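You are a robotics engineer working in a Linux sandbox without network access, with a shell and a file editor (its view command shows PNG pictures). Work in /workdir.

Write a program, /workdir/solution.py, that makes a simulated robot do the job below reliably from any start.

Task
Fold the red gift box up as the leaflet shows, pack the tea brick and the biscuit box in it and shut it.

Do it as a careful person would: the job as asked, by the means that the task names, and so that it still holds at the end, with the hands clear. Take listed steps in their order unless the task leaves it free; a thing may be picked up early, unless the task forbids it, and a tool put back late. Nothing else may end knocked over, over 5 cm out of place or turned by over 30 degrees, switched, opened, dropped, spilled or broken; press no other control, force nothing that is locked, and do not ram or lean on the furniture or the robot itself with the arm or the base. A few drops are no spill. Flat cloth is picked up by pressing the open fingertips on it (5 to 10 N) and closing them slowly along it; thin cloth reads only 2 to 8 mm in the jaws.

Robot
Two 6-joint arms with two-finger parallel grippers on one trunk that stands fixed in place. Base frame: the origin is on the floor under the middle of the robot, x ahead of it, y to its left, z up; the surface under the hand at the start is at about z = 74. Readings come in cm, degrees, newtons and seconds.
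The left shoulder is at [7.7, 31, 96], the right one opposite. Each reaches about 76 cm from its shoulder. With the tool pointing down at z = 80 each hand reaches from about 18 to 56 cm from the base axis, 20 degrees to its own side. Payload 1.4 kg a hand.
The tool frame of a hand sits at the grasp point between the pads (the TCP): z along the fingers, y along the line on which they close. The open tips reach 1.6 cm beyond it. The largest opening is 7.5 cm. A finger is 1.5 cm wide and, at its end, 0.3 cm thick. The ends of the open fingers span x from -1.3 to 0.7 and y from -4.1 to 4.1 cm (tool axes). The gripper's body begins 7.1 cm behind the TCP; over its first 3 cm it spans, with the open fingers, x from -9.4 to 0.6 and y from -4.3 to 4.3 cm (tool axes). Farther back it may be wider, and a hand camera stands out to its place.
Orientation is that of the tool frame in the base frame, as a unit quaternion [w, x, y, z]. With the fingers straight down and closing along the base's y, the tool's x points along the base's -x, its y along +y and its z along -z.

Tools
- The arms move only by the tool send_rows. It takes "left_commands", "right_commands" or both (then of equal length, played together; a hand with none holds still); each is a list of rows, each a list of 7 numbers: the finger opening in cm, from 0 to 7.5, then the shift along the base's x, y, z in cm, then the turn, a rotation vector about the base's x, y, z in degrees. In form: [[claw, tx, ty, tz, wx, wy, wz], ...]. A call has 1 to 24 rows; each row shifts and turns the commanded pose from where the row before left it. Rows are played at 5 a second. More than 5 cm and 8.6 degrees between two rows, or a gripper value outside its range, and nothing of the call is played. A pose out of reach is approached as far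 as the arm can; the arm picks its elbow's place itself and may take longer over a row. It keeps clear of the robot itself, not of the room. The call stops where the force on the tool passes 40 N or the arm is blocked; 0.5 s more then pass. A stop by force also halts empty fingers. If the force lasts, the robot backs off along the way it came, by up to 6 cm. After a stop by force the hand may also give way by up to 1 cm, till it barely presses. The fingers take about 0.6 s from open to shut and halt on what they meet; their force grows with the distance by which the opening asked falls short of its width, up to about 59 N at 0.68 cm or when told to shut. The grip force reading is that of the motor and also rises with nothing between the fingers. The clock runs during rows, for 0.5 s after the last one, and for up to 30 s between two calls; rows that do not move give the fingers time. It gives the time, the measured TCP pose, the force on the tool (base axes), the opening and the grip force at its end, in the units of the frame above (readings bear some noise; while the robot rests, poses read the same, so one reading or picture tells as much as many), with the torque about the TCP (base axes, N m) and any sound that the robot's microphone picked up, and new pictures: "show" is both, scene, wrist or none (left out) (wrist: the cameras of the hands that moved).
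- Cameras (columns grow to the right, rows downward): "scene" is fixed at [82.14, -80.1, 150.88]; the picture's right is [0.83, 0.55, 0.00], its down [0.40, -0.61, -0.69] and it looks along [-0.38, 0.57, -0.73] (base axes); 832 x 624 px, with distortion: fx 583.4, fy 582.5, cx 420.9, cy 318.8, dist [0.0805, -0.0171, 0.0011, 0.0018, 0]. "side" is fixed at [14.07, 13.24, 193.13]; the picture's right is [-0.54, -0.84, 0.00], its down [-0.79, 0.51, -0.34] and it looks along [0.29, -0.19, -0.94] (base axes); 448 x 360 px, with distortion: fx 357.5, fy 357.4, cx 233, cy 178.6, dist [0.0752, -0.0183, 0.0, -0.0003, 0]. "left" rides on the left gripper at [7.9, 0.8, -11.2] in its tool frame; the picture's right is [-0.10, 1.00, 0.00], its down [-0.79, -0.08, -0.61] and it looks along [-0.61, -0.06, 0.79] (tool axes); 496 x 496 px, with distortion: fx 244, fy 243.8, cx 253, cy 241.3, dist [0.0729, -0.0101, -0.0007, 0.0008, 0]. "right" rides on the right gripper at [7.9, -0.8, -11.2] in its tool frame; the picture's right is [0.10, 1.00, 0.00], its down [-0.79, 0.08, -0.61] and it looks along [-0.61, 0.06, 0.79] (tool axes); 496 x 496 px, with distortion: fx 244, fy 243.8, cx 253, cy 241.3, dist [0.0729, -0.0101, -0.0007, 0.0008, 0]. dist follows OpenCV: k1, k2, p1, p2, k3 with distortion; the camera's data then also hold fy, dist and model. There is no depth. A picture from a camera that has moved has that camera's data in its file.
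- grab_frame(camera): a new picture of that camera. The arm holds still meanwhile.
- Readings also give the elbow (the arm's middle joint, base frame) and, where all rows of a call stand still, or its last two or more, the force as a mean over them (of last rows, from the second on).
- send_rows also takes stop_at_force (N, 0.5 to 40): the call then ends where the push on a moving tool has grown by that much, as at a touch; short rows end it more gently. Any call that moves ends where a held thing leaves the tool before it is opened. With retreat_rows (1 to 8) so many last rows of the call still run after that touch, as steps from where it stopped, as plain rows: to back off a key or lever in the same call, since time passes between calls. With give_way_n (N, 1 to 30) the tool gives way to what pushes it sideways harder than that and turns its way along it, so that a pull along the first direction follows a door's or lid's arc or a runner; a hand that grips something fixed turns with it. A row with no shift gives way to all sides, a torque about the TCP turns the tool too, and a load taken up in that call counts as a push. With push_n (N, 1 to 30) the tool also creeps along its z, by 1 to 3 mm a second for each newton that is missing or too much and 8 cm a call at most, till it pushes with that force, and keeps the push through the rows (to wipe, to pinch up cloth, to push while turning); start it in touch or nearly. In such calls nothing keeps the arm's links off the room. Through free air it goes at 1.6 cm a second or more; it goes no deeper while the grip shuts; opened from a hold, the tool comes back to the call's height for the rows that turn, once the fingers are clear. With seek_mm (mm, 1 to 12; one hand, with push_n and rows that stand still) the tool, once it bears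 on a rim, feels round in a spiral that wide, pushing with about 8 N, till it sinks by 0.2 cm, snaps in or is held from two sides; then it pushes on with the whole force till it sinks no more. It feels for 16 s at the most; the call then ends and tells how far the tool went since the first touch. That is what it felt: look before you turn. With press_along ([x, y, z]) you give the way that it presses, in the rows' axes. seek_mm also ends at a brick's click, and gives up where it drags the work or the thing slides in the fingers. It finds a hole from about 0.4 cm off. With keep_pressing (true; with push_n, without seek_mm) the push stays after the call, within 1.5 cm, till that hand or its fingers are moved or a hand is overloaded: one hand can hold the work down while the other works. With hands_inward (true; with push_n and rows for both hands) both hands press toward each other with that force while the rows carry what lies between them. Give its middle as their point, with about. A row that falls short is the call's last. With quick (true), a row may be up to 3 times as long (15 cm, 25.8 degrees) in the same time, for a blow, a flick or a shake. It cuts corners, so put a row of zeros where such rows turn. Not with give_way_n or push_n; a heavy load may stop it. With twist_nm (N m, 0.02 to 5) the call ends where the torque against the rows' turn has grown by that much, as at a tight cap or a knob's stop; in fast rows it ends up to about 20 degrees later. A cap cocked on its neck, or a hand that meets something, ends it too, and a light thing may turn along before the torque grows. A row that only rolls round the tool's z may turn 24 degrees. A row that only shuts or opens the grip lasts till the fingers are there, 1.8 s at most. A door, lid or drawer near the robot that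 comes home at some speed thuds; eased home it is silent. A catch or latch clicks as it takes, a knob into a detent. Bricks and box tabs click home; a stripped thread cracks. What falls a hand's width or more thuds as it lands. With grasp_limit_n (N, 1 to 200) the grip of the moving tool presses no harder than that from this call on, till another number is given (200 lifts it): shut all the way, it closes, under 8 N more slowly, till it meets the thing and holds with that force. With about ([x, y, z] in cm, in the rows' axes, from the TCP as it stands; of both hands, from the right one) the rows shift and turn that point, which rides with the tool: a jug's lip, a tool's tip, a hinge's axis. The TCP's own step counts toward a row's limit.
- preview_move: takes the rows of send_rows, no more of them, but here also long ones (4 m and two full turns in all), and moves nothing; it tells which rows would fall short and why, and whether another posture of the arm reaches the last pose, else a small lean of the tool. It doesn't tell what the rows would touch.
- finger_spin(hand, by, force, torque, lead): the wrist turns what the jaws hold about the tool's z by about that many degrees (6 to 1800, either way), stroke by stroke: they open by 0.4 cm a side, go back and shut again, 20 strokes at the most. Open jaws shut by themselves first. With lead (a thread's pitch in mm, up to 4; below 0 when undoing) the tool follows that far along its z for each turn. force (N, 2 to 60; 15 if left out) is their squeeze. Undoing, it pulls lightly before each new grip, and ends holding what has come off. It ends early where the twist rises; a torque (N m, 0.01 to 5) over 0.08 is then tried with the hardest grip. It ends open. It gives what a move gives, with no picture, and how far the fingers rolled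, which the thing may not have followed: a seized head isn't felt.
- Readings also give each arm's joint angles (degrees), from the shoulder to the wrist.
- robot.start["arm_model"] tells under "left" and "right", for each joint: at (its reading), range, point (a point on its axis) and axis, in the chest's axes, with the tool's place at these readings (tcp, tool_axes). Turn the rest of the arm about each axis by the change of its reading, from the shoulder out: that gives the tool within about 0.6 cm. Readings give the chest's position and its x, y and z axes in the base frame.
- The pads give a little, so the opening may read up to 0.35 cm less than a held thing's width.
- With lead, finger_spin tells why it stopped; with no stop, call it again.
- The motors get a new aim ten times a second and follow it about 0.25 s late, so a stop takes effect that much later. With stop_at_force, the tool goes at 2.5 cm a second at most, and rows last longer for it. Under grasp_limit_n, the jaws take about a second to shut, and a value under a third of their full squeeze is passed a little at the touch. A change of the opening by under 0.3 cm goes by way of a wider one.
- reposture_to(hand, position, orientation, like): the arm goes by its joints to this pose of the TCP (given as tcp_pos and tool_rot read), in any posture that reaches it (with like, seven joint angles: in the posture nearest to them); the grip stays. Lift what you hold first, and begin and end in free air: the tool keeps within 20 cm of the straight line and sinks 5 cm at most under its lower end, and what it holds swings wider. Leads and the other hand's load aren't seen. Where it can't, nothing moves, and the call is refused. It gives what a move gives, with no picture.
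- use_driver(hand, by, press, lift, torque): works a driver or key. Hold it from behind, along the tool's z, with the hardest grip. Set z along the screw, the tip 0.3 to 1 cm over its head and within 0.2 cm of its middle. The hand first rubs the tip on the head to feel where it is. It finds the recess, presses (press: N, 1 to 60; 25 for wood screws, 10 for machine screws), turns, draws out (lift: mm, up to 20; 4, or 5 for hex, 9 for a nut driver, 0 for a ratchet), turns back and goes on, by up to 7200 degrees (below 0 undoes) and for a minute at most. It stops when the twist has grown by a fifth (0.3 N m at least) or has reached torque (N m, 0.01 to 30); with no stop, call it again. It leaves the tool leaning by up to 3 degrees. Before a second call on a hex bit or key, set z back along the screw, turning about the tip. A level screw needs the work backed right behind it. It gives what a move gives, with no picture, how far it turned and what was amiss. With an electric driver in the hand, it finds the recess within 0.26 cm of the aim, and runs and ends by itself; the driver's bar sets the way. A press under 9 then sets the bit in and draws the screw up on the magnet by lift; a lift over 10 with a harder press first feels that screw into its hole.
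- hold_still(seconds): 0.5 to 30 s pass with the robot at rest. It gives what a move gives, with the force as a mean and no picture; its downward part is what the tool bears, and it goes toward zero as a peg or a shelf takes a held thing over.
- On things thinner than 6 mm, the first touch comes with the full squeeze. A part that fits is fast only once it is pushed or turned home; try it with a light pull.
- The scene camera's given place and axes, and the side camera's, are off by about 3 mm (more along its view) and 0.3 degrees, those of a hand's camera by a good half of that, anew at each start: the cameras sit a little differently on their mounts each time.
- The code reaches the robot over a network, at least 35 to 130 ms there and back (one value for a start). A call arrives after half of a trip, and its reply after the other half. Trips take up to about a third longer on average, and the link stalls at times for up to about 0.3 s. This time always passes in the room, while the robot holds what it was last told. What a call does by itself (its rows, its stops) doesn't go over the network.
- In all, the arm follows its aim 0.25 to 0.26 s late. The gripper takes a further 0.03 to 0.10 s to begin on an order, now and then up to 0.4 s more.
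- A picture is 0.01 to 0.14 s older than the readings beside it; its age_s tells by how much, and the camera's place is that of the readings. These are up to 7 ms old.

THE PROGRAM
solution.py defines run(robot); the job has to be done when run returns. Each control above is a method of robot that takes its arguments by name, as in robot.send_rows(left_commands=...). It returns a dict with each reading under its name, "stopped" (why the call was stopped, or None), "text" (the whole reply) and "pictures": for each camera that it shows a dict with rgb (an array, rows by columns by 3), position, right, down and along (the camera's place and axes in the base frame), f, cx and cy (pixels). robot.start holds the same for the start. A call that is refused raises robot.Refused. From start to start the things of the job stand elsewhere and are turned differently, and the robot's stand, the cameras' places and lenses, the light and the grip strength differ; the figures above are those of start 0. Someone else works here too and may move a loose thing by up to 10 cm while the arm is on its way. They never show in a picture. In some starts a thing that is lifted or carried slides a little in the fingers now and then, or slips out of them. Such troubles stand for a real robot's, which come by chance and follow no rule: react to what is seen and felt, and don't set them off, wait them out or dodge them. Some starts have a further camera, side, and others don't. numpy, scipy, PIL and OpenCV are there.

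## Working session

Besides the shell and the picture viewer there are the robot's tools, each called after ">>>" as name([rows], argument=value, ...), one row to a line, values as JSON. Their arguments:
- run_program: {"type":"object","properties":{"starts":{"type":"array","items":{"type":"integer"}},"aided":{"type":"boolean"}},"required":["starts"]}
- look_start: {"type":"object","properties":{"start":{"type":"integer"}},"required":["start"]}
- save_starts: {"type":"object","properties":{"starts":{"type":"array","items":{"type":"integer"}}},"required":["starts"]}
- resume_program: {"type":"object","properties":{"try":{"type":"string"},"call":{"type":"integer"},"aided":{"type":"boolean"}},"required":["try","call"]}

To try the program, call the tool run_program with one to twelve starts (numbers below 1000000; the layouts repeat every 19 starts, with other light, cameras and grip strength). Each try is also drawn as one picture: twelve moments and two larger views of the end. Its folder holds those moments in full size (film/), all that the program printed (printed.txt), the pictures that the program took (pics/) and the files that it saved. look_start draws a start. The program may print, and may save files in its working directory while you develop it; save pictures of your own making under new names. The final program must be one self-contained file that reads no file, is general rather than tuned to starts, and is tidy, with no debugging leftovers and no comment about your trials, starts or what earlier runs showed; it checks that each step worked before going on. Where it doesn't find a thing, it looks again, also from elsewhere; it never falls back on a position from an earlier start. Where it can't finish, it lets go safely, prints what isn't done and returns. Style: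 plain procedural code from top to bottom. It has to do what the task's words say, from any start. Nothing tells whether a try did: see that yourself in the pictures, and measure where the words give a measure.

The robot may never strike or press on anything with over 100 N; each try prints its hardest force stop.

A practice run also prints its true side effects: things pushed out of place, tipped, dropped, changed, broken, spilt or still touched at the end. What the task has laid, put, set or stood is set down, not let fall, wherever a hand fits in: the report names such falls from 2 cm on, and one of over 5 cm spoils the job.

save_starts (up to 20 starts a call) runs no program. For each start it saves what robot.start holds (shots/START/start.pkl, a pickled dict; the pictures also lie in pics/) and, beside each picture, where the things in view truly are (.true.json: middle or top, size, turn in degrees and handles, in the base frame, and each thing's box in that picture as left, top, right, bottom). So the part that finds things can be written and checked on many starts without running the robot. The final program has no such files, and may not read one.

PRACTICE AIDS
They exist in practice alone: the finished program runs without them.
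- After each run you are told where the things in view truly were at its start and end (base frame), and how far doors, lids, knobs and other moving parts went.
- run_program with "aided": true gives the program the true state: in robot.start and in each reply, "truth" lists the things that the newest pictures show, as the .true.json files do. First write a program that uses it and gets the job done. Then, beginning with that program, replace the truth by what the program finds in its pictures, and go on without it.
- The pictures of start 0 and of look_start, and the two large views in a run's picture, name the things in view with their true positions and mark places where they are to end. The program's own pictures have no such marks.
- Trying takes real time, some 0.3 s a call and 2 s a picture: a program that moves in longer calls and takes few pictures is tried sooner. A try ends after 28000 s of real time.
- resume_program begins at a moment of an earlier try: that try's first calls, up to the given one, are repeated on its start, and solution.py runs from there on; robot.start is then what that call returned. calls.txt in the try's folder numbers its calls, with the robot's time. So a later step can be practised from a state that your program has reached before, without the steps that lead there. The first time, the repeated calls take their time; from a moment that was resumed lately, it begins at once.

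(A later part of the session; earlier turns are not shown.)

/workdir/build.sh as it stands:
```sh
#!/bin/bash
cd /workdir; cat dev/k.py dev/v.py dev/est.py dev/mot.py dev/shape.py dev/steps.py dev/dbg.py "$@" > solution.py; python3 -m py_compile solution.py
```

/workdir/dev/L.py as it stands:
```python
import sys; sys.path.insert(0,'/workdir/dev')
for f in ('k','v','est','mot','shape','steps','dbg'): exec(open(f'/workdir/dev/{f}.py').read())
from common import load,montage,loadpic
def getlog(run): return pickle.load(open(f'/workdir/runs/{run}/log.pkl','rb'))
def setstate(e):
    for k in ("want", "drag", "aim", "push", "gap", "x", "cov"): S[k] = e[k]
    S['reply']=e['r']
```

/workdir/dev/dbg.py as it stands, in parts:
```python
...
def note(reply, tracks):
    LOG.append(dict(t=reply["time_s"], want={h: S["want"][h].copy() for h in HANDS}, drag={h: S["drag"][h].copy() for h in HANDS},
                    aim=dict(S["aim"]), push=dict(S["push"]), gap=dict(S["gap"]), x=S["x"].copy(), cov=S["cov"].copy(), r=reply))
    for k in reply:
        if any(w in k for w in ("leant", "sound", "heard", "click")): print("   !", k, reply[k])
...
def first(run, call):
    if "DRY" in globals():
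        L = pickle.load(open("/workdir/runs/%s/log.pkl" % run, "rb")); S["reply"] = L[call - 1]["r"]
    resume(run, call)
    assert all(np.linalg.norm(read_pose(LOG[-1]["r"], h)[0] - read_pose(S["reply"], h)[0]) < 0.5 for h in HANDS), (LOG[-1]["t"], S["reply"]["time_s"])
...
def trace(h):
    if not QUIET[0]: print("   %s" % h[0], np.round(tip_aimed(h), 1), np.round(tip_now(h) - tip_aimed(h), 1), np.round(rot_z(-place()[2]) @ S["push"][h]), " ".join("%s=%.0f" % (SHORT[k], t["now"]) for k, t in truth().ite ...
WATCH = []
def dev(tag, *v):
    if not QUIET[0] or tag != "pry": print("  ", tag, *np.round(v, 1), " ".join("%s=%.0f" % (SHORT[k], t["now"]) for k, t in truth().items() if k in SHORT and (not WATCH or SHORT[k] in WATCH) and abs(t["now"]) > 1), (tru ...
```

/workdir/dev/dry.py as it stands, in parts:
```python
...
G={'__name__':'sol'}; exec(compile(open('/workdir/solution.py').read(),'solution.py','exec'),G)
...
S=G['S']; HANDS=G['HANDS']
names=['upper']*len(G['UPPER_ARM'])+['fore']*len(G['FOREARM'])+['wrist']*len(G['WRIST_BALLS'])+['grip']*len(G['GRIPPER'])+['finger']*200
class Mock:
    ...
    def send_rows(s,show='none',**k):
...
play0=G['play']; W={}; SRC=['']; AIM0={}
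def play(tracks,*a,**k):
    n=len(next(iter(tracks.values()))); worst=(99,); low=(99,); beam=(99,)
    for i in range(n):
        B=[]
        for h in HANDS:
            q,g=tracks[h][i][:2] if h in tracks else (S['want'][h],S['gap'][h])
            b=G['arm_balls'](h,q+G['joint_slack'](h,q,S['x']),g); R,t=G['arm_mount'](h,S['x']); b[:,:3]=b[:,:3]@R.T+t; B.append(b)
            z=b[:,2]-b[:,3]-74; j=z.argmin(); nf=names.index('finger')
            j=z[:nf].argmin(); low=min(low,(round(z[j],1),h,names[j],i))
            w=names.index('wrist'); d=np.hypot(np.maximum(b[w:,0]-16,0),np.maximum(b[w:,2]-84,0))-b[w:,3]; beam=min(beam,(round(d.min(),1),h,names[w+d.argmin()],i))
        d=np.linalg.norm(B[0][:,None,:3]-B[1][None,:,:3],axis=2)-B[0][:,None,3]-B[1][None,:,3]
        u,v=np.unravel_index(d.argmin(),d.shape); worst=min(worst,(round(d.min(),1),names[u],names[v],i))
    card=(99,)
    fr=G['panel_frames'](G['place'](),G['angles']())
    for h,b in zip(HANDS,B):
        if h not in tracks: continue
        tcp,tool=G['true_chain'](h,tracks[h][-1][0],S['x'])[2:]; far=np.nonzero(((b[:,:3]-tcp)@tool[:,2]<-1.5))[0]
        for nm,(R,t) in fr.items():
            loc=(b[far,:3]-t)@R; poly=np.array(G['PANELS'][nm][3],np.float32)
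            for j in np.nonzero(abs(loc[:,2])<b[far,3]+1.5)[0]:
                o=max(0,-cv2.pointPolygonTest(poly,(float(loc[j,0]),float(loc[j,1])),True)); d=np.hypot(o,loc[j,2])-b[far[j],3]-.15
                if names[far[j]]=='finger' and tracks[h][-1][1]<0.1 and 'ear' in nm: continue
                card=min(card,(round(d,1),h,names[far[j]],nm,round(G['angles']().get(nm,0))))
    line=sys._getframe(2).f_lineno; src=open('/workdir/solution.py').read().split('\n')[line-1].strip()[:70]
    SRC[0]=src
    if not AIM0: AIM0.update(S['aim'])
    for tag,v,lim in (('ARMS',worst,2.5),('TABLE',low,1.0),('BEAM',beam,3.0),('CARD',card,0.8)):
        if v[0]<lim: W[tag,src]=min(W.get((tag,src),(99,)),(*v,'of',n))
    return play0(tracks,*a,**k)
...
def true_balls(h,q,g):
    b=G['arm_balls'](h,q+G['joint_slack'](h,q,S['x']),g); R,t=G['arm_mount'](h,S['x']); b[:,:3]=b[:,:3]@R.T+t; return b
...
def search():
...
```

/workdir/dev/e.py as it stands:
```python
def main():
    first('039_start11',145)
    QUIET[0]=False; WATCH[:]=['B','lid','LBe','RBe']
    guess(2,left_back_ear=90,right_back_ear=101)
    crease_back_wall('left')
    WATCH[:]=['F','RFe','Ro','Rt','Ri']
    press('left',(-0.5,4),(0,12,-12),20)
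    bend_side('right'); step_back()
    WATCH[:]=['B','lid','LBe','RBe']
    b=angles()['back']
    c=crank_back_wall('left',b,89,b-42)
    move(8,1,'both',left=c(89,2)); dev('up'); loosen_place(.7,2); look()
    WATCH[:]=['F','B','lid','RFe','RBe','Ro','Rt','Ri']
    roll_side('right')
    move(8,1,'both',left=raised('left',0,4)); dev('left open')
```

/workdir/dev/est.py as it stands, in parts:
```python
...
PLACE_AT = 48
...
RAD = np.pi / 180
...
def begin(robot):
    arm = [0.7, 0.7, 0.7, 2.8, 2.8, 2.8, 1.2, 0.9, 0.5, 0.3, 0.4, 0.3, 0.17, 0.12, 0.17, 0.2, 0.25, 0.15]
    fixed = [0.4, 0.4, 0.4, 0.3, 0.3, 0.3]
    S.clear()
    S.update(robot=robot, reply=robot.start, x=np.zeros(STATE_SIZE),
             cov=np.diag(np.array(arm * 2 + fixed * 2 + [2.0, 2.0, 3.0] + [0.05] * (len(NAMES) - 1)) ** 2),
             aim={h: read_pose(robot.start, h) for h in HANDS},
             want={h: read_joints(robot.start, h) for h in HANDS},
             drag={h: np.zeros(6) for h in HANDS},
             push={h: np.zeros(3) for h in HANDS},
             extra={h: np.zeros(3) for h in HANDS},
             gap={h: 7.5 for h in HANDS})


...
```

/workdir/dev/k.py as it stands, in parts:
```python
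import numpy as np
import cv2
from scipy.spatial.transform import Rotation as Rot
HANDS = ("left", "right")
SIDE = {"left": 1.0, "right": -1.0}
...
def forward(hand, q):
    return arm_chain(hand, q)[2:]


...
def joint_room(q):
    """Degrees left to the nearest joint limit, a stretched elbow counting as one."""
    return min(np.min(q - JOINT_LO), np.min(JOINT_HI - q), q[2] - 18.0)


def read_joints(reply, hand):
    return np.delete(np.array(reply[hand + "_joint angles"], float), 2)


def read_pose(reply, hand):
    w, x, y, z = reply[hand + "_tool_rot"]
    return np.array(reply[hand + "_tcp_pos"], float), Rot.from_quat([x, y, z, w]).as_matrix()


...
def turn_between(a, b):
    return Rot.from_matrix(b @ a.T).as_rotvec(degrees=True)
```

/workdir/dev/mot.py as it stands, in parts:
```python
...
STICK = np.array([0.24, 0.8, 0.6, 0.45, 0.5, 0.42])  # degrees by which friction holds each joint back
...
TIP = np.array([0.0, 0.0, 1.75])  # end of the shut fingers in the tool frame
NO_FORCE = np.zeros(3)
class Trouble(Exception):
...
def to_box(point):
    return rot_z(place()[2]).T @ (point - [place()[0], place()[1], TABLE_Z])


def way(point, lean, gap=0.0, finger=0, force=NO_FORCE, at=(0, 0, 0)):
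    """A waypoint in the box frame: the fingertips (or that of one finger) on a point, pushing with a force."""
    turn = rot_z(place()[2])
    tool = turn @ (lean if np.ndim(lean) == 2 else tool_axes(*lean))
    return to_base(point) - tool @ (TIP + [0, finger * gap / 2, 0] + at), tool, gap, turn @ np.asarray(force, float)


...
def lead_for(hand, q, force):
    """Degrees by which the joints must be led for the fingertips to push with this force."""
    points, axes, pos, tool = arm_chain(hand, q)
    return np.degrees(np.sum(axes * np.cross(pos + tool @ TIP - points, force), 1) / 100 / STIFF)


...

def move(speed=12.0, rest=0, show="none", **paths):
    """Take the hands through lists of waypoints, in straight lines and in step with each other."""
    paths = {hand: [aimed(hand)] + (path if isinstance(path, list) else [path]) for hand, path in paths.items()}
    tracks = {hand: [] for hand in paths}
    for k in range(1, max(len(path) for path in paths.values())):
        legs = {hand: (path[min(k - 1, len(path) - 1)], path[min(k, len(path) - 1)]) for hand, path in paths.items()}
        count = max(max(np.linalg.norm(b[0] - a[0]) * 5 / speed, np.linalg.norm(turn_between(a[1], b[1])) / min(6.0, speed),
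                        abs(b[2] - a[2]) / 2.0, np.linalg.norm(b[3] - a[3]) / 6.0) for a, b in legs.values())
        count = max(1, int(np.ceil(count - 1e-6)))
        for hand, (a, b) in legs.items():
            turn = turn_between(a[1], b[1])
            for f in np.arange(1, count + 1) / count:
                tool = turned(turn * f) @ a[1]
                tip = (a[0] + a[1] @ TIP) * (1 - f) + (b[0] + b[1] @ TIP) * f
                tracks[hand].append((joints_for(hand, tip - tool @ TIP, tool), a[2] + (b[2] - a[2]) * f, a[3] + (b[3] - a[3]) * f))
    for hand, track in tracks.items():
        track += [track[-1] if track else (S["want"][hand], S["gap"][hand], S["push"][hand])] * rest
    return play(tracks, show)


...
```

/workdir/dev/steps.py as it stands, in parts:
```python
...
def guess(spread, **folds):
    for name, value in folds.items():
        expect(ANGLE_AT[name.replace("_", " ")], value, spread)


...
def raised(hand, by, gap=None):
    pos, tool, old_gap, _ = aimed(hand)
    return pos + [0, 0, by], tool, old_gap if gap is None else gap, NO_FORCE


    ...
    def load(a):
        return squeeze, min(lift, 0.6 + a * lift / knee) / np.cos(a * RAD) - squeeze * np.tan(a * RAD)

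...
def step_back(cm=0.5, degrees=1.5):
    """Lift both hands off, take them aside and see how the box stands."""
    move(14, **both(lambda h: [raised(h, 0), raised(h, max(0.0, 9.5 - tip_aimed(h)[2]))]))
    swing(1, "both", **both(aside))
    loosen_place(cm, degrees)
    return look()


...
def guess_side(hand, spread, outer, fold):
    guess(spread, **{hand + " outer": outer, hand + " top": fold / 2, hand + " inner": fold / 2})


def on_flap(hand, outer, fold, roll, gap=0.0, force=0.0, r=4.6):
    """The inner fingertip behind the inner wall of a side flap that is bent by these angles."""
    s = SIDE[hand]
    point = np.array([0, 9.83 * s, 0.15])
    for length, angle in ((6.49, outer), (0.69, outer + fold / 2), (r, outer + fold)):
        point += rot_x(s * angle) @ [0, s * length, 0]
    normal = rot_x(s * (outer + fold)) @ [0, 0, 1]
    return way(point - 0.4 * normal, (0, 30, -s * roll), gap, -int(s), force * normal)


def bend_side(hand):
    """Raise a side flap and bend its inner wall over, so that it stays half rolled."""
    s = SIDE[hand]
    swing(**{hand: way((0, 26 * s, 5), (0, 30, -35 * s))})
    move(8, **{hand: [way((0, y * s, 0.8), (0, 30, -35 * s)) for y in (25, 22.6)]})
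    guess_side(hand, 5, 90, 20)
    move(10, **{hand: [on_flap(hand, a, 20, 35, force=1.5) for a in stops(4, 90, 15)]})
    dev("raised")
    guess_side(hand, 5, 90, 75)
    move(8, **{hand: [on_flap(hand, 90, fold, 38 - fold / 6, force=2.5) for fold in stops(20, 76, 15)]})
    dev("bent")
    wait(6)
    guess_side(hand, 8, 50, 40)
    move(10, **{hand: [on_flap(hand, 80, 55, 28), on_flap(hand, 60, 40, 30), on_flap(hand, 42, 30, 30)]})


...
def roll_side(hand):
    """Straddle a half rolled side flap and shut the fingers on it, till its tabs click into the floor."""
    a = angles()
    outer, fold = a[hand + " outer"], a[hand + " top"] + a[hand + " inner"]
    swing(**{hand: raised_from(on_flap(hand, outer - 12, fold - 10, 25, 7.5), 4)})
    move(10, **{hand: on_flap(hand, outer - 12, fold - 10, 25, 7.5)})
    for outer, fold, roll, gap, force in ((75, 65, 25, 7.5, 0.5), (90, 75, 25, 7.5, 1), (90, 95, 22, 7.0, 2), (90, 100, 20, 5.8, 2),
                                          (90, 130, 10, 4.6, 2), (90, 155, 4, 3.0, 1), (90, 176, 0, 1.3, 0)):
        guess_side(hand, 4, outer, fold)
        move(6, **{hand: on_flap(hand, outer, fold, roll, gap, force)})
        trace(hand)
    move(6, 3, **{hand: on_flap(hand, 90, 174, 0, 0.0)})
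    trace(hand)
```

>>> resume_program(try="039_start11", call=145, aided=true)

```text
start 11: the program ran to its end; ended at 420 s after 54 calls; force stops 0; side effects: gift box right side is still touched; gift box right inner is still touched; picture: runs/041_start11/film.png
truly, at the start (base frame, cm): red gift box middle [37.1, 5.5, 74.1], turned -77.0 degrees; tea brick middle [39.8, 43.6, 75.0], turned 19.0 degrees; red gift box inside top [37.5, 5.6, 74.3], turned -77.0 degrees; biscuit box middle [48.0, -23.2, 74.9], turned -136.0 degrees; red gift box left inner wall middle [32.4, 25.1, 74.1], turned to 0.0 degrees (shut 90.0, open 0.0); red gift box left wall top middle [33.2, 21.7, 74.1], turned to 0.0 degrees (shut 90.0, open 0.0); red gift box right inner wall middle [41.7, -14.2, 74.1], turned to 0.0 degrees (shut 90.0, open 0.0); red gift box left outer wall middle [34.1, 18.2, 74.1], turned to -0.0 degrees (shut 90.0, open 0.0); red gift box left front ear middle [25.5, 15.2, 74.1], turned to -0.0 degrees (shut 90.0, open 0.0); red gift box right wall top middle [40.9, -10.8, 74.1], turned to 0.0 degrees (shut 90.0, open 0.0); red gift box right front ear middle [31.1, -8.4, 74.1], turned to -0.0 degrees (shut 90.0, open 0.0); red gift box left back ear middle [43.1, 19.4, 74.1], turned to 0.0 degrees (shut 90.0, open 0.0)
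truly, at the end (base frame, cm): red gift box middle [38.8, 11.6, 74.2], turned -88.0 degrees; tea brick middle [44.9, 45.8, 75.0], turned 0.0 degrees; red gift box inside top [39.2, 11.6, 74.3], turned -88.0 degrees; biscuit box middle [45.0, -42.6, 74.9], turned -180.0 degrees; red gift box right inner wall middle [39.1, 2.4, 77.7], turned to 111.9 degrees (shut 90.0, open 0.0); red gift box right outer wall middle [39.1, 1.8, 77.4], turned to 90.3 degrees (shut 90.0, open 0.0); red gift box right front ear middle [35.6, 2.0, 77.4], turned to 89.8 degrees (shut 90.0, open 0.0); red gift box left back ear middle [41.9, 21.2, 77.4], turned to 89.0 degrees (shut 90.0, open 0.0); red gift box right wall top middle [39.1, 2.1, 80.8], turned to 68.1 degrees (shut 90.0, open 0.0); red gift box left front ear middle [34.9, 20.9, 77.4], turned to 90.9 degrees (shut 90.0, open 0.0); red gift box left outer wall middle [38.3, 24.7, 74.2], turned to 0.0 degrees (shut 90.0, open 0.0); red gift box left wall top middle [38.1, 28.3, 74.2], turned to 4.3 degrees (shut 90.0, open 0.0); red gift box left lid wing middle [45.0, 22.9, 86.4], turned to 0.5 degrees (shut 90.0, open 0.0); red gift box back wall middle [44.9, 11.8, 77.4], turned to 86.1 degrees (shut 90.0, open 0.0); red gift box front wall middle [32.7, 11.4, 77.4], turned to 86.5 degrees (shut 90.0, open 0.0); red gift box right lid wing middle [45.7, 0.7, 86.4], turned to 5.1 degrees (shut 90.0, open 0.0)
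truly, parts that move: red gift box left inner wall turns from 90 (shut) to 0 (open) degrees: 0 at the start, 0 to 11.6 on the way, 11.6 at the end; red gift box left wall top turns from 90 (shut) to 0 (open) degrees: 0 at the start, 0 to 4.3 on the way, 4.3 at the end; red gift box right inner wall turns from 90 (shut) to 0 (open) degrees: 0 at the start, 0 to 111.9 on the way, 111.9 at the end; red gift box left outer wall turns from 90 (shut) to 0 (open) degrees: -0 at the start, -0 to 0.3 on the way, 0 at the end; red gift box left front ear turns from 90 (shut) to 0 (open) degrees: -0 at the start, -0 to 91 on the way, 90.9 at the end; red gift box right wall top turns from 90 (shut) to 0 (open) degrees: 0 at the start, 0 to 74.2 on the way, 68.1 at the end; red gift box right front ear turns from 90 (shut) to 0 (open) degrees: -0 at the start, -0 to 95.1 on the way, 89.8 at the end; red gift box left back ear turns from 90 (shut) to 0 (open) degrees: 0 at the start, 0 to 90.7 on the way, 89 at the end
   l [8.2 9.5 3.9] [-0.1 -0.  -0.2] [-2. -0.  0.] LBe=90 RBe=101 B=18
   l [6.9 9.5 4.4] [-0.1  0.  -0.3] [-2.  0. -1.] LBe=90 RBe=101 B=37
   l [5.5 9.5 4.5] [-0.3  0.2 -0.5] [-3.  0. -1.] LBe=90 RBe=101 B=56
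   free LBe=91 RBe=101 B=24 
   l [6.6 9.7 4.5] [-0.1  0.   0. ] [-2. -0. -2.] LBe=90 RBe=101 B=41
   l [5.3 9.5 4.5] [-0.   0.1  0. ] [-2.  0. -3.] LBe=90 RBe=101 B=58
   l [4.  9.5 4.1] [0.  0.1 0.1] [-0. -0. -5.] LBe=90 RBe=101 B=75
   l [3.  9.5 3.4] [-0.   0.1 -0. ] [ 2. -0. -6.] LBe=90 RBe=101 B=92
   free LBe=90 RBe=101 B=46 
#169 look 0.82 [38.1 10.8  0.9] ([38.2, 10.8], 1.0, 0) F 91/? B 46/? LFe 88/91 LBe 91/90 Lt 16/4 Li 2/12 RFe 90/91 RBe 102/101 Rt 12/3 Ri 1/11
   raised Ri=22 Rt=12 F=88 Ro=84 RFe=91 
   bent Ri=40 Rt=33 F=88 Ro=91 RFe=95 
#181 look 0.77 [38.1 10.9  0.9] ([38.2, 10.8], 1.0, 0) F 91/? B 46/? LFe 88/91 LBe 91/90 Lt 15/4 Li 2/12 RFe 91/92 RBe 102/101 Ro 50/50 Rt 17/16 Ri 21/21
   l [5.1 9.4 4.5] [-0.6 -0.  -0.4] [-2. -0. -3.] LBe=90 B=59 RBe=101
   l [4.1 9.5 4.2] [-0.5  0.  -0.4] [-0.  0. -4.] LBe=90 B=74
   l [3.1 9.5 3.6] [-0.4  0.1 -0.4] [ 2.  0. -4.] LBe=89 B=88
   up LBe=89 B=88 
#188 look 0.49 [37.8 10.8  1.6] ([37.9, 10.8], 2.0, 0) F 91/88 B 88/88 LFe 86/91 LBe 91/89 Lt 15/4 Li 3/12 RFe 91/? RBe 102/? Ro 50/? Rt 17/16 Ri 21/21
   r [  0.9 -11.6   9. ] [-0.1 -0.4 -0.5] [ 0.  0. -0.] Rt=18 Ri=22 Ro=87 RFe=92 B=89
   r [ 0.8 -8.5  7.4] [ 0.  -0.6 -0.2] [-0.  0. -1.] Rt=38 Ri=39 Ro=90 RFe=92 B=89
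   r [ 0.6 -8.   6. ] [ 0.  -0.5 -0.4] [ 0. -0. -2.] Rt=57 Ri=43 Ro=90 RFe=92 B=89
   r [ 0.5 -7.4  5.8] [ 0.3 -1.1 -0.6] [-0. -0. -2.] Rt=71 Ri=45 Ro=82 RFe=92 B=89
   r [ 0.2 -7.7  3.9] [ 1.2 -0.2  0.9] [ 0. -1. -2.] Ri=73 Rt=51 Ro=83 RFe=92 F=88 B=89
   r [ 0.  -8.4  2.7] [ 0.8 -0.   0.6] [-0. -1. -0.] Ri=77 Ro=88 Rt=74 RFe=91 F=88 B=89
   r [-0.  -9.1  2.1] [ 0.8 -0.   0.8] [0. 0. 0.] Ri=106 Ro=90 RFe=90 Rt=69 B=89 F=88
   r [-0.  -8.3  2.1] [ 0.4 -0.7  0.8] [0. 0. 0.] Ri=111 Ro=90 RFe=90 Rt=70 B=87 F=87
   left open Ri=112 Ro=90 RFe=90 Rt=68 B=86 F=86
```

```bash
cd /workdir; python3 - <<'E'
exec(open('/workdir/dev/L.py').read())
L=getlog('041_start11'); print(len(L))
for e in L[-3:]:
    r=e['r']; print([k for k in r if k not in('truth','pictures')][-8:], r['right_finger_gap'], r['right_grip_force'])
t=L[-2]['r']['text']; print(t[:900])
for i,e in enumerate(L):
    if any(w in e['r']['text'] for w in ('click','sound','thud')): print(i+1,[l for l in e['r']['text'].split('\n') if any(w in l for w in ('click','sound','thud'))])
import glob
fs=sorted(glob.glob('/workdir/runs/041_start11/pics/*.png'))[-3:]
ims=[cv2.imread(f) for f in fs]; print(fs)
ims=[cv2.resize(i,(int(i.shape[1]*560/i.shape[0]),560)) for i in ims if i.shape[0]>400]
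cv2.imwrite('/workdir/dev/m.png',np.hstack(ims))
E
```

```text
199
['right_torque', 'right_finger_gap', 'right_grip_force', 'right_joint angles', 'right_elbow', "right joints allow a turn about the tool's z of", 'chest position', 'chest axes'] 1.34 1.5
['right_torque', 'right_finger_gap', 'right_grip_force', 'right_joint angles', 'right_elbow', "right joints allow a turn about the tool's z of", 'chest position', 'chest axes'] 0.88 57.6
['right_torque', 'right_finger_gap', 'right_grip_force', 'right_joint angles', 'right_elbow', "left joints allow a turn about the tool's z of", 'chest position', 'chest axes'] 0.84 57.9
time_s: 419.1
left_tcp_pos: [39.52, 20.5, 78.65]
left_tool_rot: [0.411, -0.035, 0.911, 0.008]
left_ft_force: [1.9, 1.5, 1.8]
left_mean force: [2.56, 2.29, 1.61]
left_torque: [-0.43, 0.02, 0.09]
left_finger_gap: 0.24
left_grip_force: 57.8
left_joint angles: [22.6, 18.1, 0.0, 151.1, -34.7, 109.1, 18.9]
left_elbow: [15.7, 26.02, 121.25]
right_tcp_pos: [37.42, 3.04, 79.09]
right_tool_rot: [0.287, -0.009, 0.958, 0.009]
right_ft_force: [-3.1, -4.7, 4.3]
right_mean force: [-3.85, -6.82, 4.65]
right_torque: [0.45, -0.38, 0.43]
right_finger_gap: 0.88
right_grip_force: 57.6
right_joint angles: [51.6, 38.1, 0.0, 101.1, 17.6, 114.7, 45.4]
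right_elbow: [17.25, -15.79, 116.9]
right joints allow a turn about the tool's z of: [70.0, -40.0]
chest position: [0.01, 0.02, 95.99]
chest axes: [[1.0, 0.0, 0.0], [0.0, 1.0, 0.0], [0.0, 0.0, 1.0]]
['/workdir/runs/041_start11/pics/238_scene.png', '/workdir/runs/041_start11/pics/249_left.png', '/workdir/runs/041_start11/pics/249_scene.png']
```

View /workdir/dev/m.png

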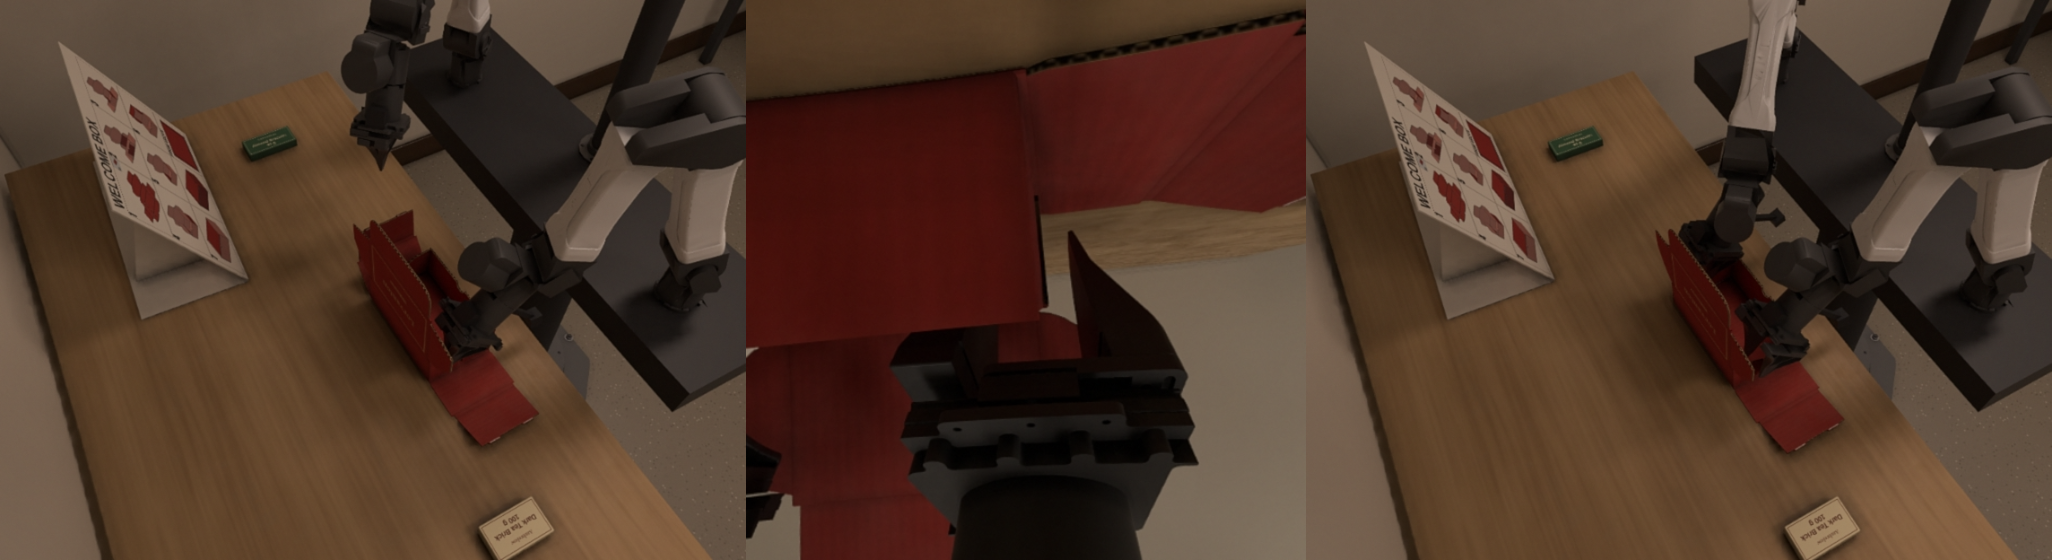

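```bash
cd /workdir && python3 - <<'E'
s=open('dev/steps.py').read()
i=s.index('    for outer, fold, roll, gap, force in ((75')
s=s[:i]+'''    move(8, **{hand: [on_flap(hand, 90, fold, 25, 7.5, force) for fold, force in ((40, 1), (70, 2.5), (90, 3))]})
    trace(hand)
    for fold, roll in ((98, 18), (110, 10), (125, 2), (140, -3), (155, -4), (168, -3), (178, 0)):
        guess_side(hand, 4, 90, fold)
        move(6, **{hand: straddle(hand, fold, roll)})
        trace(hand)
    move(6, 3, **{hand: way((0, 9.5 * SIDE[hand], 2.2), (0, 30, 0), 0.0, force=(0, 0, -3))})
    trace(hand)


def straddle(hand, fold, roll):
    """The inner fingertip on the inner wall, and the outer finger's pad against the upright outer wall."""
    s = SIDE[hand]
    pos, tool = on_flap(hand, 90, fold, roll)[:2]
    tip = to_box(pos + tool @ TIP)
    across, up = 9.95 - s * tip[1], 6.6 - tip[2]
    gap = across / np.cos(roll * RAD) if roll > 0 else across * np.cos(roll * RAD) - up * np.sin(roll * RAD)
    force = (0, -s * np.interp(fold, (90, 110, 150, 180), (1, 2.5, 2, 0)), np.interp(fold, (90, 150, 180), (-3.5, -3, -2)))
    return way(tip, (0, 30, -s * roll), gap, -int(s), force)
'''
open('dev/steps.py','w').write(s)
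open('dev/e.py','w').write('''def main():
    first('041_start11',188)
    WATCH[:]=['F','B','lid','RFe','RBe','Ro','Rt','Ri']
    roll_side('right')
    for g in (1.6,2.5):
        move(6,1,right=way((0,-9.4,2.2),(0,30,0),g)); dev('open',g)
''')
E
./build.sh dev/e.py; python3 dev/dry.py 11
```

```text
dry calls 13 time 421
CARD -1.1 right finger right inner 21 of 11 | move(8, **{hand: [on_flap(hand, 90, fold, 25, 7.5, force) for fold, fo
CARD -0.7 right finger right inner 89 of 4 | move(6, 3, **{hand: way((0, 9.5 * SIDE[hand], 2.2), (0, 30, 0), 0.0, f
CARD -0.2 right finger right outer 90 of 1 | move(6, **{hand: straddle(hand, fold, roll)})
CARD 0.1 right finger right outer 90 of 2 | move(6,1,right=way((0,-9.4,2.2),(0,30,0),g)); dev('open',g)
CMD 1.5 wrist wrist 0 | move(6, **{hand: straddle(hand, fold, roll)})
```

>>> resume_program(try="041_start11", call=188, aided=true)

```text
start 11: the program ran to its end; ended at 414 s after 5 calls; force stops 0; side effects: gift box left back ear is still touched; gift box right inner is still touched; picture: runs/042_start11/film.png
truly, at the start (base frame, cm): red gift box middle [37.1, 5.5, 74.1], turned -77.0 degrees; tea brick middle [39.8, 43.6, 75.0], turned 19.0 degrees; red gift box inside top [37.5, 5.6, 74.3], turned -77.0 degrees; biscuit box middle [48.0, -23.2, 74.9], turned -136.0 degrees; red gift box left inner wall middle [32.4, 25.1, 74.1], turned to 0.0 degrees (shut 90.0, open 0.0); red gift box left wall top middle [33.2, 21.7, 74.1], turned to 0.0 degrees (shut 90.0, open 0.0); red gift box right inner wall middle [41.7, -14.2, 74.1], turned to 0.0 degrees (shut 90.0, open 0.0); red gift box left outer wall middle [34.1, 18.2, 74.1], turned to -0.0 degrees (shut 90.0, open 0.0);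 red gift box left front ear middle [25.5, 15.2, 74.1], turned to -0.0 degrees (shut 90.0, open 0.0); red gift box right wall top middle [40.9, -10.8, 74.1], turned to 0.0 degrees (shut 90.0, open 0.0); red gift box right front ear middle [31.1, -8.4, 74.1], turned to -0.0 degrees (shut 90.0, open 0.0); red gift box left back ear middle [43.1, 19.4, 74.1], turned to 0.0 degrees (shut 90.0, open 0.0)
truly, at the end (base frame, cm): red gift box middle [38.8, 11.3, 74.2], turned -85.0 degrees; tea brick middle [44.9, 45.8, 75.0], turned 0.0 degrees; red gift box inside top [39.2, 11.3, 74.3], turned -85.0 degrees; biscuit box middle [45.0, -42.6, 74.9], turned -180.0 degrees; red gift box left back ear middle [41.2, 21.1, 77.3], turned to 88.6 degrees (shut 90.0, open 0.0); red gift box right inner wall middle [39.4, 4.3, 79.7], turned to 55.6 degrees (shut 90.0, open 0.0); red gift box right wall top middle [39.7, 1.1, 80.8], turned to 64.4 degrees (shut 90.0, open 0.0); red gift box right front ear middle [36.3, 1.6, 77.3], turned to 92.0 degrees (shut 90.0, open 0.0); red gift box right outer wall middle [39.7, 1.1, 77.4], turned to 83.9 degrees (shut 90.0, open 0.0); red gift box left front ear middle [34.5, 20.4, 77.4], turned to 90.9 degrees (shut 90.0, open 0.0); red gift box left outer wall middle [37.6, 24.3, 74.2], turned to 0.3 degrees (shut 90.0, open 0.0); red gift box right back ear middle [42.9, 2.3, 77.3], turned to 94.6 degrees (shut 90.0, open 0.0); red gift box left wall top middle [37.2, 27.9, 74.2], turned to 4.3 degrees (shut 90.0, open 0.0); red gift box left lid wing middle [43.9, 22.9, 86.5], turned to 0.5 degrees (shut 90.0, open 0.0); red gift box right lid wing middle [45.5, 0.8, 86.5], turned to 11.4 degrees (shut 90.0, open 0.0); red gift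 box front wall middle [32.8, 10.7, 77.4], turned to 88.3 degrees (shut 90.0, open 0.0)
truly, parts that move: red gift box left inner wall turns from 90 (shut) to 0 (open) degrees: 0 at the start, 0 to 11.6 on the way, 11.6 at the end; red gift box left wall top turns from 90 (shut) to 0 (open) degrees: 0 at the start, 0 to 4.3 on the way, 4.3 at the end; red gift box right inner wall turns from 90 (shut) to 0 (open) degrees: 0 at the start, 0 to 55.7 on the way, 55.6 at the end; red gift box left outer wall turns from 90 (shut) to 0 (open) degrees: -0 at the start, -0 to 0.3 on the way, 0.3 at the end; red gift box left front ear turns from 90 (shut) to 0 (open) degrees: -0 at the start, -0 to 91 on the way, 90.9 at the end; red gift box right wall top turns from 90 (shut) to 0 (open) degrees: 0 at the start, 0 to 72.4 on the way, 64.4 at the end; red gift box right front ear turns from 90 (shut) to 0 (open) degrees: -0 at the start, -0 to 95 on the way, 92 at the end; red gift box left back ear turns from 90 (shut) to 0 (open) degrees: 0 at the start, 0 to 90.6 on the way, 88.6 at the end
   r [ 0.9 -8.3  6.2] [-0.4 -0.7 -0.8] [-0.  0. -3.] Rt=58 Ro=90 Ri=44 RBe=101 RFe=92 B=89
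   r [ 0.4 -7.3  6.1] [-0.2 -1.1 -1.1] [ 0.  2. -3.] Rt=72 Ri=47 Ro=84 RFe=92 RBe=98 B=89
TROUBLE stopped in row 2 (right hand): the held thing left the tool; the commanded pose is now the measured one
```

```bash
cd /workdir
python3 - <<'E'
s=open('dev/mot.py').read()
i=s.index('def play('); j=s.index('def move(')
s=s[:i]+'''def rows_to(poses):
    """Rows for send_rows through lists of (position, axes, opening), and the entry that each row heads for."""
    rows, heads = {hand: [] for hand in poses}, []
    for k in range(len(next(iter(poses.values())))):
        steps = {}
        for hand, track in poses.items():
            old = track[k - 1] if k else S["aim"][hand]
            steps[hand] = np.r_[track[k][0] - old[0], turn_between(old[1], track[k][1])]
        parts = int(max(max(np.linalg.norm(v[:3]) / 4.8, np.linalg.norm(v[3:]) / 8.4) for v in steps.values())) + 1
        if len(heads) + parts > 24:
            break
        heads += [k] * parts
        for hand, v in steps.items():
            rows[hand] += [[float(poses[hand][k][2]), *(float(c) for c in v / parts)]] * parts
    return rows, heads


def play(tracks, show="none", **options):
    """Run lists of (joints, opening, force), one to a row, leading each joint by its friction and its load."""
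    for hand, track in tracks.items():
        tight = min((row[0] for row in track), key=joint_room)
        if joint_room(tight) < 0.8:
            raise Trouble("a pose lies out of the %s arm's reach %s" % (hand, np.round(tight)))
    poses = {hand: [] for hand in tracks}
    for hand, track in tracks.items():
        S["extra"][hand] = NO_FORCE
        for q, gap, force in track:
            S["drag"][hand] = np.clip(S["drag"][hand] + (q - S["want"][hand]) / 0.1, -1, 1)
            poses[hand].append((*forward(hand, q + STICK * S["drag"][hand] + lead_for(hand, q, force)), gap))
            S["want"][hand], S["gap"][hand], S["push"][hand] = q, gap, force
    while True:
        rows, heads = rows_to(poses)
        left = len(next(iter(poses.values()))) - heads[-1] - 1
        reply = S["reply"] = S["robot"].send_rows(show="none" if left else show, **options,
                                                  **{hand + "_commands": rows[hand] for hand in rows})
        why = reply["stopped"] or next((reply[key] for key in reply if "out of reach" in key), None)
        done = heads[-1] + 1
        if not why:
            S["aim"].update({hand: track[done - 1][:2] for hand, track in poses.items()})
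        elif "left the tool" in why and not S["load"]:
            row = re.search(r"row (\\d+)", why)
            done = heads[min(int(row.group(1)), len(heads)) - 1] if row else 0
            for hand in HANDS:
                poses.setdefault(hand, [(*S["aim"][hand], S["gap"][hand])] * (heads[-1] + 1 + left))
                S["aim"][hand] = read_pose(reply, hand)
        else:
            for hand in HANDS if reply["stopped"] else tracks:
                S["aim"][hand], S["want"][hand] = read_pose(reply, hand), read_joints(reply, hand)
                S["drag"][hand], S["push"][hand] = np.zeros(6), NO_FORCE
            note(reply, tracks)
            raise Trouble(why)
        note(reply, tracks)
        poses = {hand: track[done:] for hand, track in poses.items()}
        if not left and not why:
            return reply


'''+s[j:]
open('dev/mot.py','w').write(s)
s=open('dev/k.py').read()
s=s.replace("import numpy as np\n","import re\n\nimport numpy as np\n",1)
open('dev/k.py','w').write(s)
s=open('dev/est.py').read()
s=s.replace("S.update(robot=robot, reply=robot.start,","S.update(robot=robot, reply=robot.start, load=None,")
open('dev/est.py','w').write(s)

s=open('dev/dry.py').read()
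i=s.index("    card=(99,)"); j=s.index("    line=sys._getframe")
s=s[:i]+'''    cards={}
    fr=G['panel_frames'](G['place'](),G['angles']())
    for h in tracks:
      for q,g,_ in tracks[h][::-3][:3]:
        b=true_balls(h,q,g); tcp,tool=G['true_chain'](h,q,S['x'])[2:]; far=np.nonzero(((b[:,:3]-tcp)@tool[:,2]<-1.5))[0]
        for nm,(R,t) in fr.items():
            loc=(b[far,:3]-t)@R; poly=np.array(G['PANELS'][nm][3],np.float32)
            for j in np.nonzero(abs(loc[:,2])<b[far,3]+1.5)[0]:
                o=max(0,-cv2.pointPolygonTest(poly,(float(loc[j,0]),float(loc[j,1])),True)); d=np.hypot(o,loc[j,2])-b[far[j],3]-.15
                if names[far[j]]=='finger' and nm.startswith(h) and any(w in nm for w in ('ear','outer','top','inner')): continue
                cards[nm]=min(cards.get(nm,(99,)),(round(d,1),h,names[far[j]],nm,round(G['angles']().get(nm,0))))
    card=min(cards.values(),default=(99,))
'''+s[j:]
open('dev/dry.py','w').write(s)

s=open('dev/steps.py').read()
s=s.replace("    point = np.array([0, 9.83 * s, 0.15])\n","    point = np.array([-0.4 - max(roll, 0) * (0.03 + 0.004 * gap), 9.83 * s, 0.15])\n")
s=s.replace("way((0, 9.5 * SIDE[hand], 2.2), (0, 30, 0), 0.0","way((-0.4, 9.5 * SIDE[hand], 2.2), (0, 30, 0), 0.0")
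s=s.replace("((40, 1), (70, 2.5), (90, 3))","((40, 1), (70, 2), (90, 2))").replace("(-3.5, -3, -2)","(-2, -2.5, -2)")
s=s.replace("way((0, 26 * s, 5)","way((-1.4, 26 * s, 5)").replace("way((0, y * s, 0.8)","way((-1.4, y * s, 0.8)")
open('dev/steps.py','w').write(s)
E
sed -i 's/way((0,-9.4/way((-.4,-9.4/' dev/e.py; ./build.sh dev/e.py; python3 dev/dry.py 11
```

```text
dry calls 13 time 421
CARD -1.0 right grip right inner 21 of 11 | move(8, **{hand: [on_flap(hand, 90, fold, 25, 7.5, force) for fold, fo
CMD 1.5 wrist wrist 0 | move(6, **{hand: straddle(hand, fold, roll)})
```

```bash
cd /workdir && sed -i 's/(125, 2), (140, -3), (155, -4), (168, -3), (178, 0)/(125, 4), (140, 0), (155, -1), (168, -1), (178, 0)/' dev/steps.py; ./build.sh dev/e.py; python3 dev/dry.py 11
```

```text
dry calls 13 time 421
CARD -1.0 right grip right inner 21 of 11 | move(8, **{hand: [on_flap(hand, 90, fold, 25, 7.5, force) for fold, fo
```

>>> resume_program(try="041_start11", call=188, aided=true)

```text
start 11: the program ran to its end; ended at 422 s after 13 calls; force stops 0; side effects: gift box left back ear is still touched; picture: runs/043_start11/film.png
truly, at the start (base frame, cm): red gift box middle [37.1, 5.5, 74.1], turned -77.0 degrees; tea brick middle [39.8, 43.6, 75.0], turned 19.0 degrees; red gift box inside top [37.5, 5.6, 74.3], turned -77.0 degrees; biscuit box middle [48.0, -23.2, 74.9], turned -136.0 degrees; red gift box left inner wall middle [32.4, 25.1, 74.1], turned to 0.0 degrees (shut 90.0, open 0.0); red gift box left wall top middle [33.2, 21.7, 74.1], turned to 0.0 degrees (shut 90.0, open 0.0); red gift box right inner wall middle [41.7, -14.2, 74.1], turned to 0.0 degrees (shut 90.0, open 0.0); red gift box left outer wall middle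 [34.1, 18.2, 74.1], turned to -0.0 degrees (shut 90.0, open 0.0); red gift box left front ear middle [25.5, 15.2, 74.1], turned to -0.0 degrees (shut 90.0, open 0.0); red gift box right wall top middle [40.9, -10.8, 74.1], turned to 0.0 degrees (shut 90.0, open 0.0); red gift box right front ear middle [31.1, -8.4, 74.1], turned to -0.0 degrees (shut 90.0, open 0.0); red gift box left back ear middle [43.1, 19.4, 74.1], turned to 0.0 degrees (shut 90.0, open 0.0)
truly, at the end (base frame, cm): red gift box middle [38.0, 11.3, 74.1], turned -89.0 degrees; tea brick middle [44.9, 45.8, 75.0], turned 0.0 degrees; red gift box inside top [38.4, 11.3, 74.3], turned -89.0 degrees; biscuit box middle [45.0, -42.6, 74.9], turned -180.0 degrees; red gift box right outer wall middle [38.0, 1.5, 77.4], turned to 89.7 degrees (shut 90.0, open 0.0); red gift box right inner wall middle [38.0, 2.2, 77.6], turned to 101.2 degrees (shut 90.0, open 0.0); red gift box left back ear middle [41.2, 20.8, 77.3], turned to 91.9 degrees (shut 90.0, open 0.0); red gift box right front ear middle [34.6, 1.8, 77.4], turned to 89.5 degrees (shut 90.0, open 0.0); red gift box right wall top middle [38.0, 1.8, 80.7], turned to 78.1 degrees (shut 90.0, open 0.0); red gift box right back ear middle [41.4, 1.9, 77.3], turned to 89.5 degrees (shut 90.0, open 0.0); red gift box left front ear middle [34.5, 20.7, 77.4], turned to 90.9 degrees (shut 90.0, open 0.0); red gift box left outer wall middle [37.8, 24.4, 74.2], turned to 0.1 degrees (shut 90.0, open 0.0); red gift box left wall top middle [37.8, 28.0, 74.2], turned to 4.3 degrees (shut 90.0, open 0.0); red gift box left lid wing middle [44.0, 22.5, 86.5], turned to 0.5 degrees (shut 90.0, open 0.0); red gift box back wall middle [43.9, 11.4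, 77.4], turned to 88.9 degrees (shut 90.0, open 0.0); red gift box front wall middle [31.9, 11.3, 77.4], turned to 87.4 degrees (shut 90.0, open 0.0)
truly, parts that move: red gift box left inner wall turns from 90 (shut) to 0 (open) degrees: 0 at the start, 0 to 11.6 on the way, 11.6 at the end; red gift box left wall top turns from 90 (shut) to 0 (open) degrees: 0 at the start, 0 to 4.3 on the way, 4.3 at the end; red gift box right inner wall turns from 90 (shut) to 0 (open) degrees: 0 at the start, 0 to 104.8 on the way, 101.2 at the end; red gift box left outer wall turns from 90 (shut) to 0 (open) degrees: -0 at the start, -0 to 0.1 on the way, 0.1 at the end; red gift box left front ear turns from 90 (shut) to 0 (open) degrees: -0 at the start, -0 to 90.9 on the way, 90.9 at the end; red gift box right wall top turns from 90 (shut) to 0 (open) degrees: 0 at the start, 0 to 98.5 on the way, 78.1 at the end; red gift box right front ear turns from 90 (shut) to 0 (open) degrees: -0 at the start, -0 to 92.3 on the way, 89.5 at the end; red gift box left back ear turns from 90 (shut) to 0 (open) degrees: 0 at the start, 0 to 91.9 on the way, 91.9 at the end
   r [-1.  -8.3  6.2] [-0.2 -0.6 -0.5] [-0.  0. -2.] Rt=54 Ro=90 RFe=92 Ri=42 RBe=101 B=89
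   r [-0.5 -7.3  6.1] [-0.5  0.2 -0.4] [ 0.  2. -2.] Rt=60 Ri=41 RFe=92 Ro=90 RBe=101 F=88
   r [-0.5 -7.4  5.4] [-0.3  0.3 -0.1] [ 0.  3. -2.] Ri=42 Rt=67 Ro=90 RFe=92 RBe=101 F=88
   r [-0.4 -7.6  4.5] [-0.2  0.3  0.1] [ 0.  2. -2.] Ri=44 Rt=78 Ro=90 RFe=92 RBe=101 F=88
   r [-0.4 -7.9  3.6] [-0.1  0.4  0.1] [-0.  2. -2.] Ri=45 Rt=91 Ro=90 RFe=92 RBe=97 F=88 B=89
   r [-0.5 -8.3  2.8] [0.1 0.5 0.3] [ 0.  2. -2.] Ri=52 Ro=90 Rt=97 RFe=90 RBe=90 F=88 B=89
   r [-0.5 -8.9  2.3] [0.  0.6 0.5] [ 0.  1. -2.] Ri=61 Ro=90 Rt=98 RFe=90 RBe=90 F=88 B=89
   r [-0.4 -9.3  2.1] [0.1 0.7 0.9] [-0.  0. -2.] Ri=93 Ro=90 Rt=76 RFe=90 RBe=91 B=89 F=88
   r [-0.4 -9.5  2.2] [0.1 0.6 0.7] [ 0.  0. -3.] Ri=105 Ro=90 Rt=76 RFe=90 RBe=90 B=89
   open 1.6 Ro=90 Ri=101 RFe=90 Rt=78 RBe=90 B=89 F=87 
   open 2.5 Ro=90 Ri=101 RFe=90 Rt=78 RBe=90 B=89 F=87
```

```bash
cd /workdir && python3 - <<'E'
exec(open('/workdir/dev/L.py').read())
L=getlog('043_start11'); print(len(L))
base=set(L[100]['r'])
for i,e in enumerate(L[188:]):
    r=e['r']; print(i+189,[(k,r[k]) for k in r if k not in base and 'joints allow' not in k and 'mean' not in k], r['right_finger_gap'], r['right_grip_force'], np.round(r['right_ft_force']), [l for l in r['text'].split('\n') if any(w in l for w in ('click','sound','thud','heard'))])
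E
```

```text
201
189 [] 7.51 0.0 [-1.  0.  0.] []
190 [] 7.51 0.0 [-1.  0.  1.] []
191 [] 7.51 0.1 [ 1. -1.  4.] []
192 [] 5.55 0.4 [-3. -5.  3.] []
193 [] 5.25 0.8 [-3. -6.  3.] []
194 [] 4.78 1.2 [-1. -4.  2.] []
195 [] 3.99 0.9 [-1. -3.  3.] []
196 [] 3.17 0.8 [-0.  2.  3.] []
197 [] 2.32 10.1 [-2.  0.  8.] []
198 [] 1.58 20.8 [-1. -2.  6.] []
199 [] 0.88 58.2 [0. 5. 6.] []
200 [] 1.57 0.0 [-2. -2.  1.] []
201 [] 2.49 0.1 [-2. -2.  0.] []
```

```bash
cd /workdir; cat > dev/e.py <<'E'
def main():
    first('043_start11',201)
    WATCH[:]=['F','B','lid','RFe','RBe','Ro','Rt','Ri']
    S['x'][PLACE_AT+1]+=0.5
    move(10,1,'wrist',right=way((-.4,-9.5,8.5),(0,30,0),2.5)); dev('up')
    move(10,1,right=way((-.4,-9.5,8.0),(0,30,0),0))
    for f in (4,12,22):
        move(2,1,right=way((-.4,-9.5,7.0),(0,30,0),0,force=(0,0,-f))); trace('right')
    move(10,1,right=way((-.4,-9.5,9.0),(0,30,0),0)); dev('off')
    move(10,1,left=raised('left',0,4)); move(10,left=way((-2,9.5,10),(0,40,0),4)); dev('left off')
    guess(2,back=87,front=87,right_outer=90,right_top=80,right_inner=100,right_back_ear=90,right_front_ear=90)
    step_back()
E
./build.sh dev/e.py; python3 dev/dry.py 11
```

```text
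dry calls 10 time 437
```

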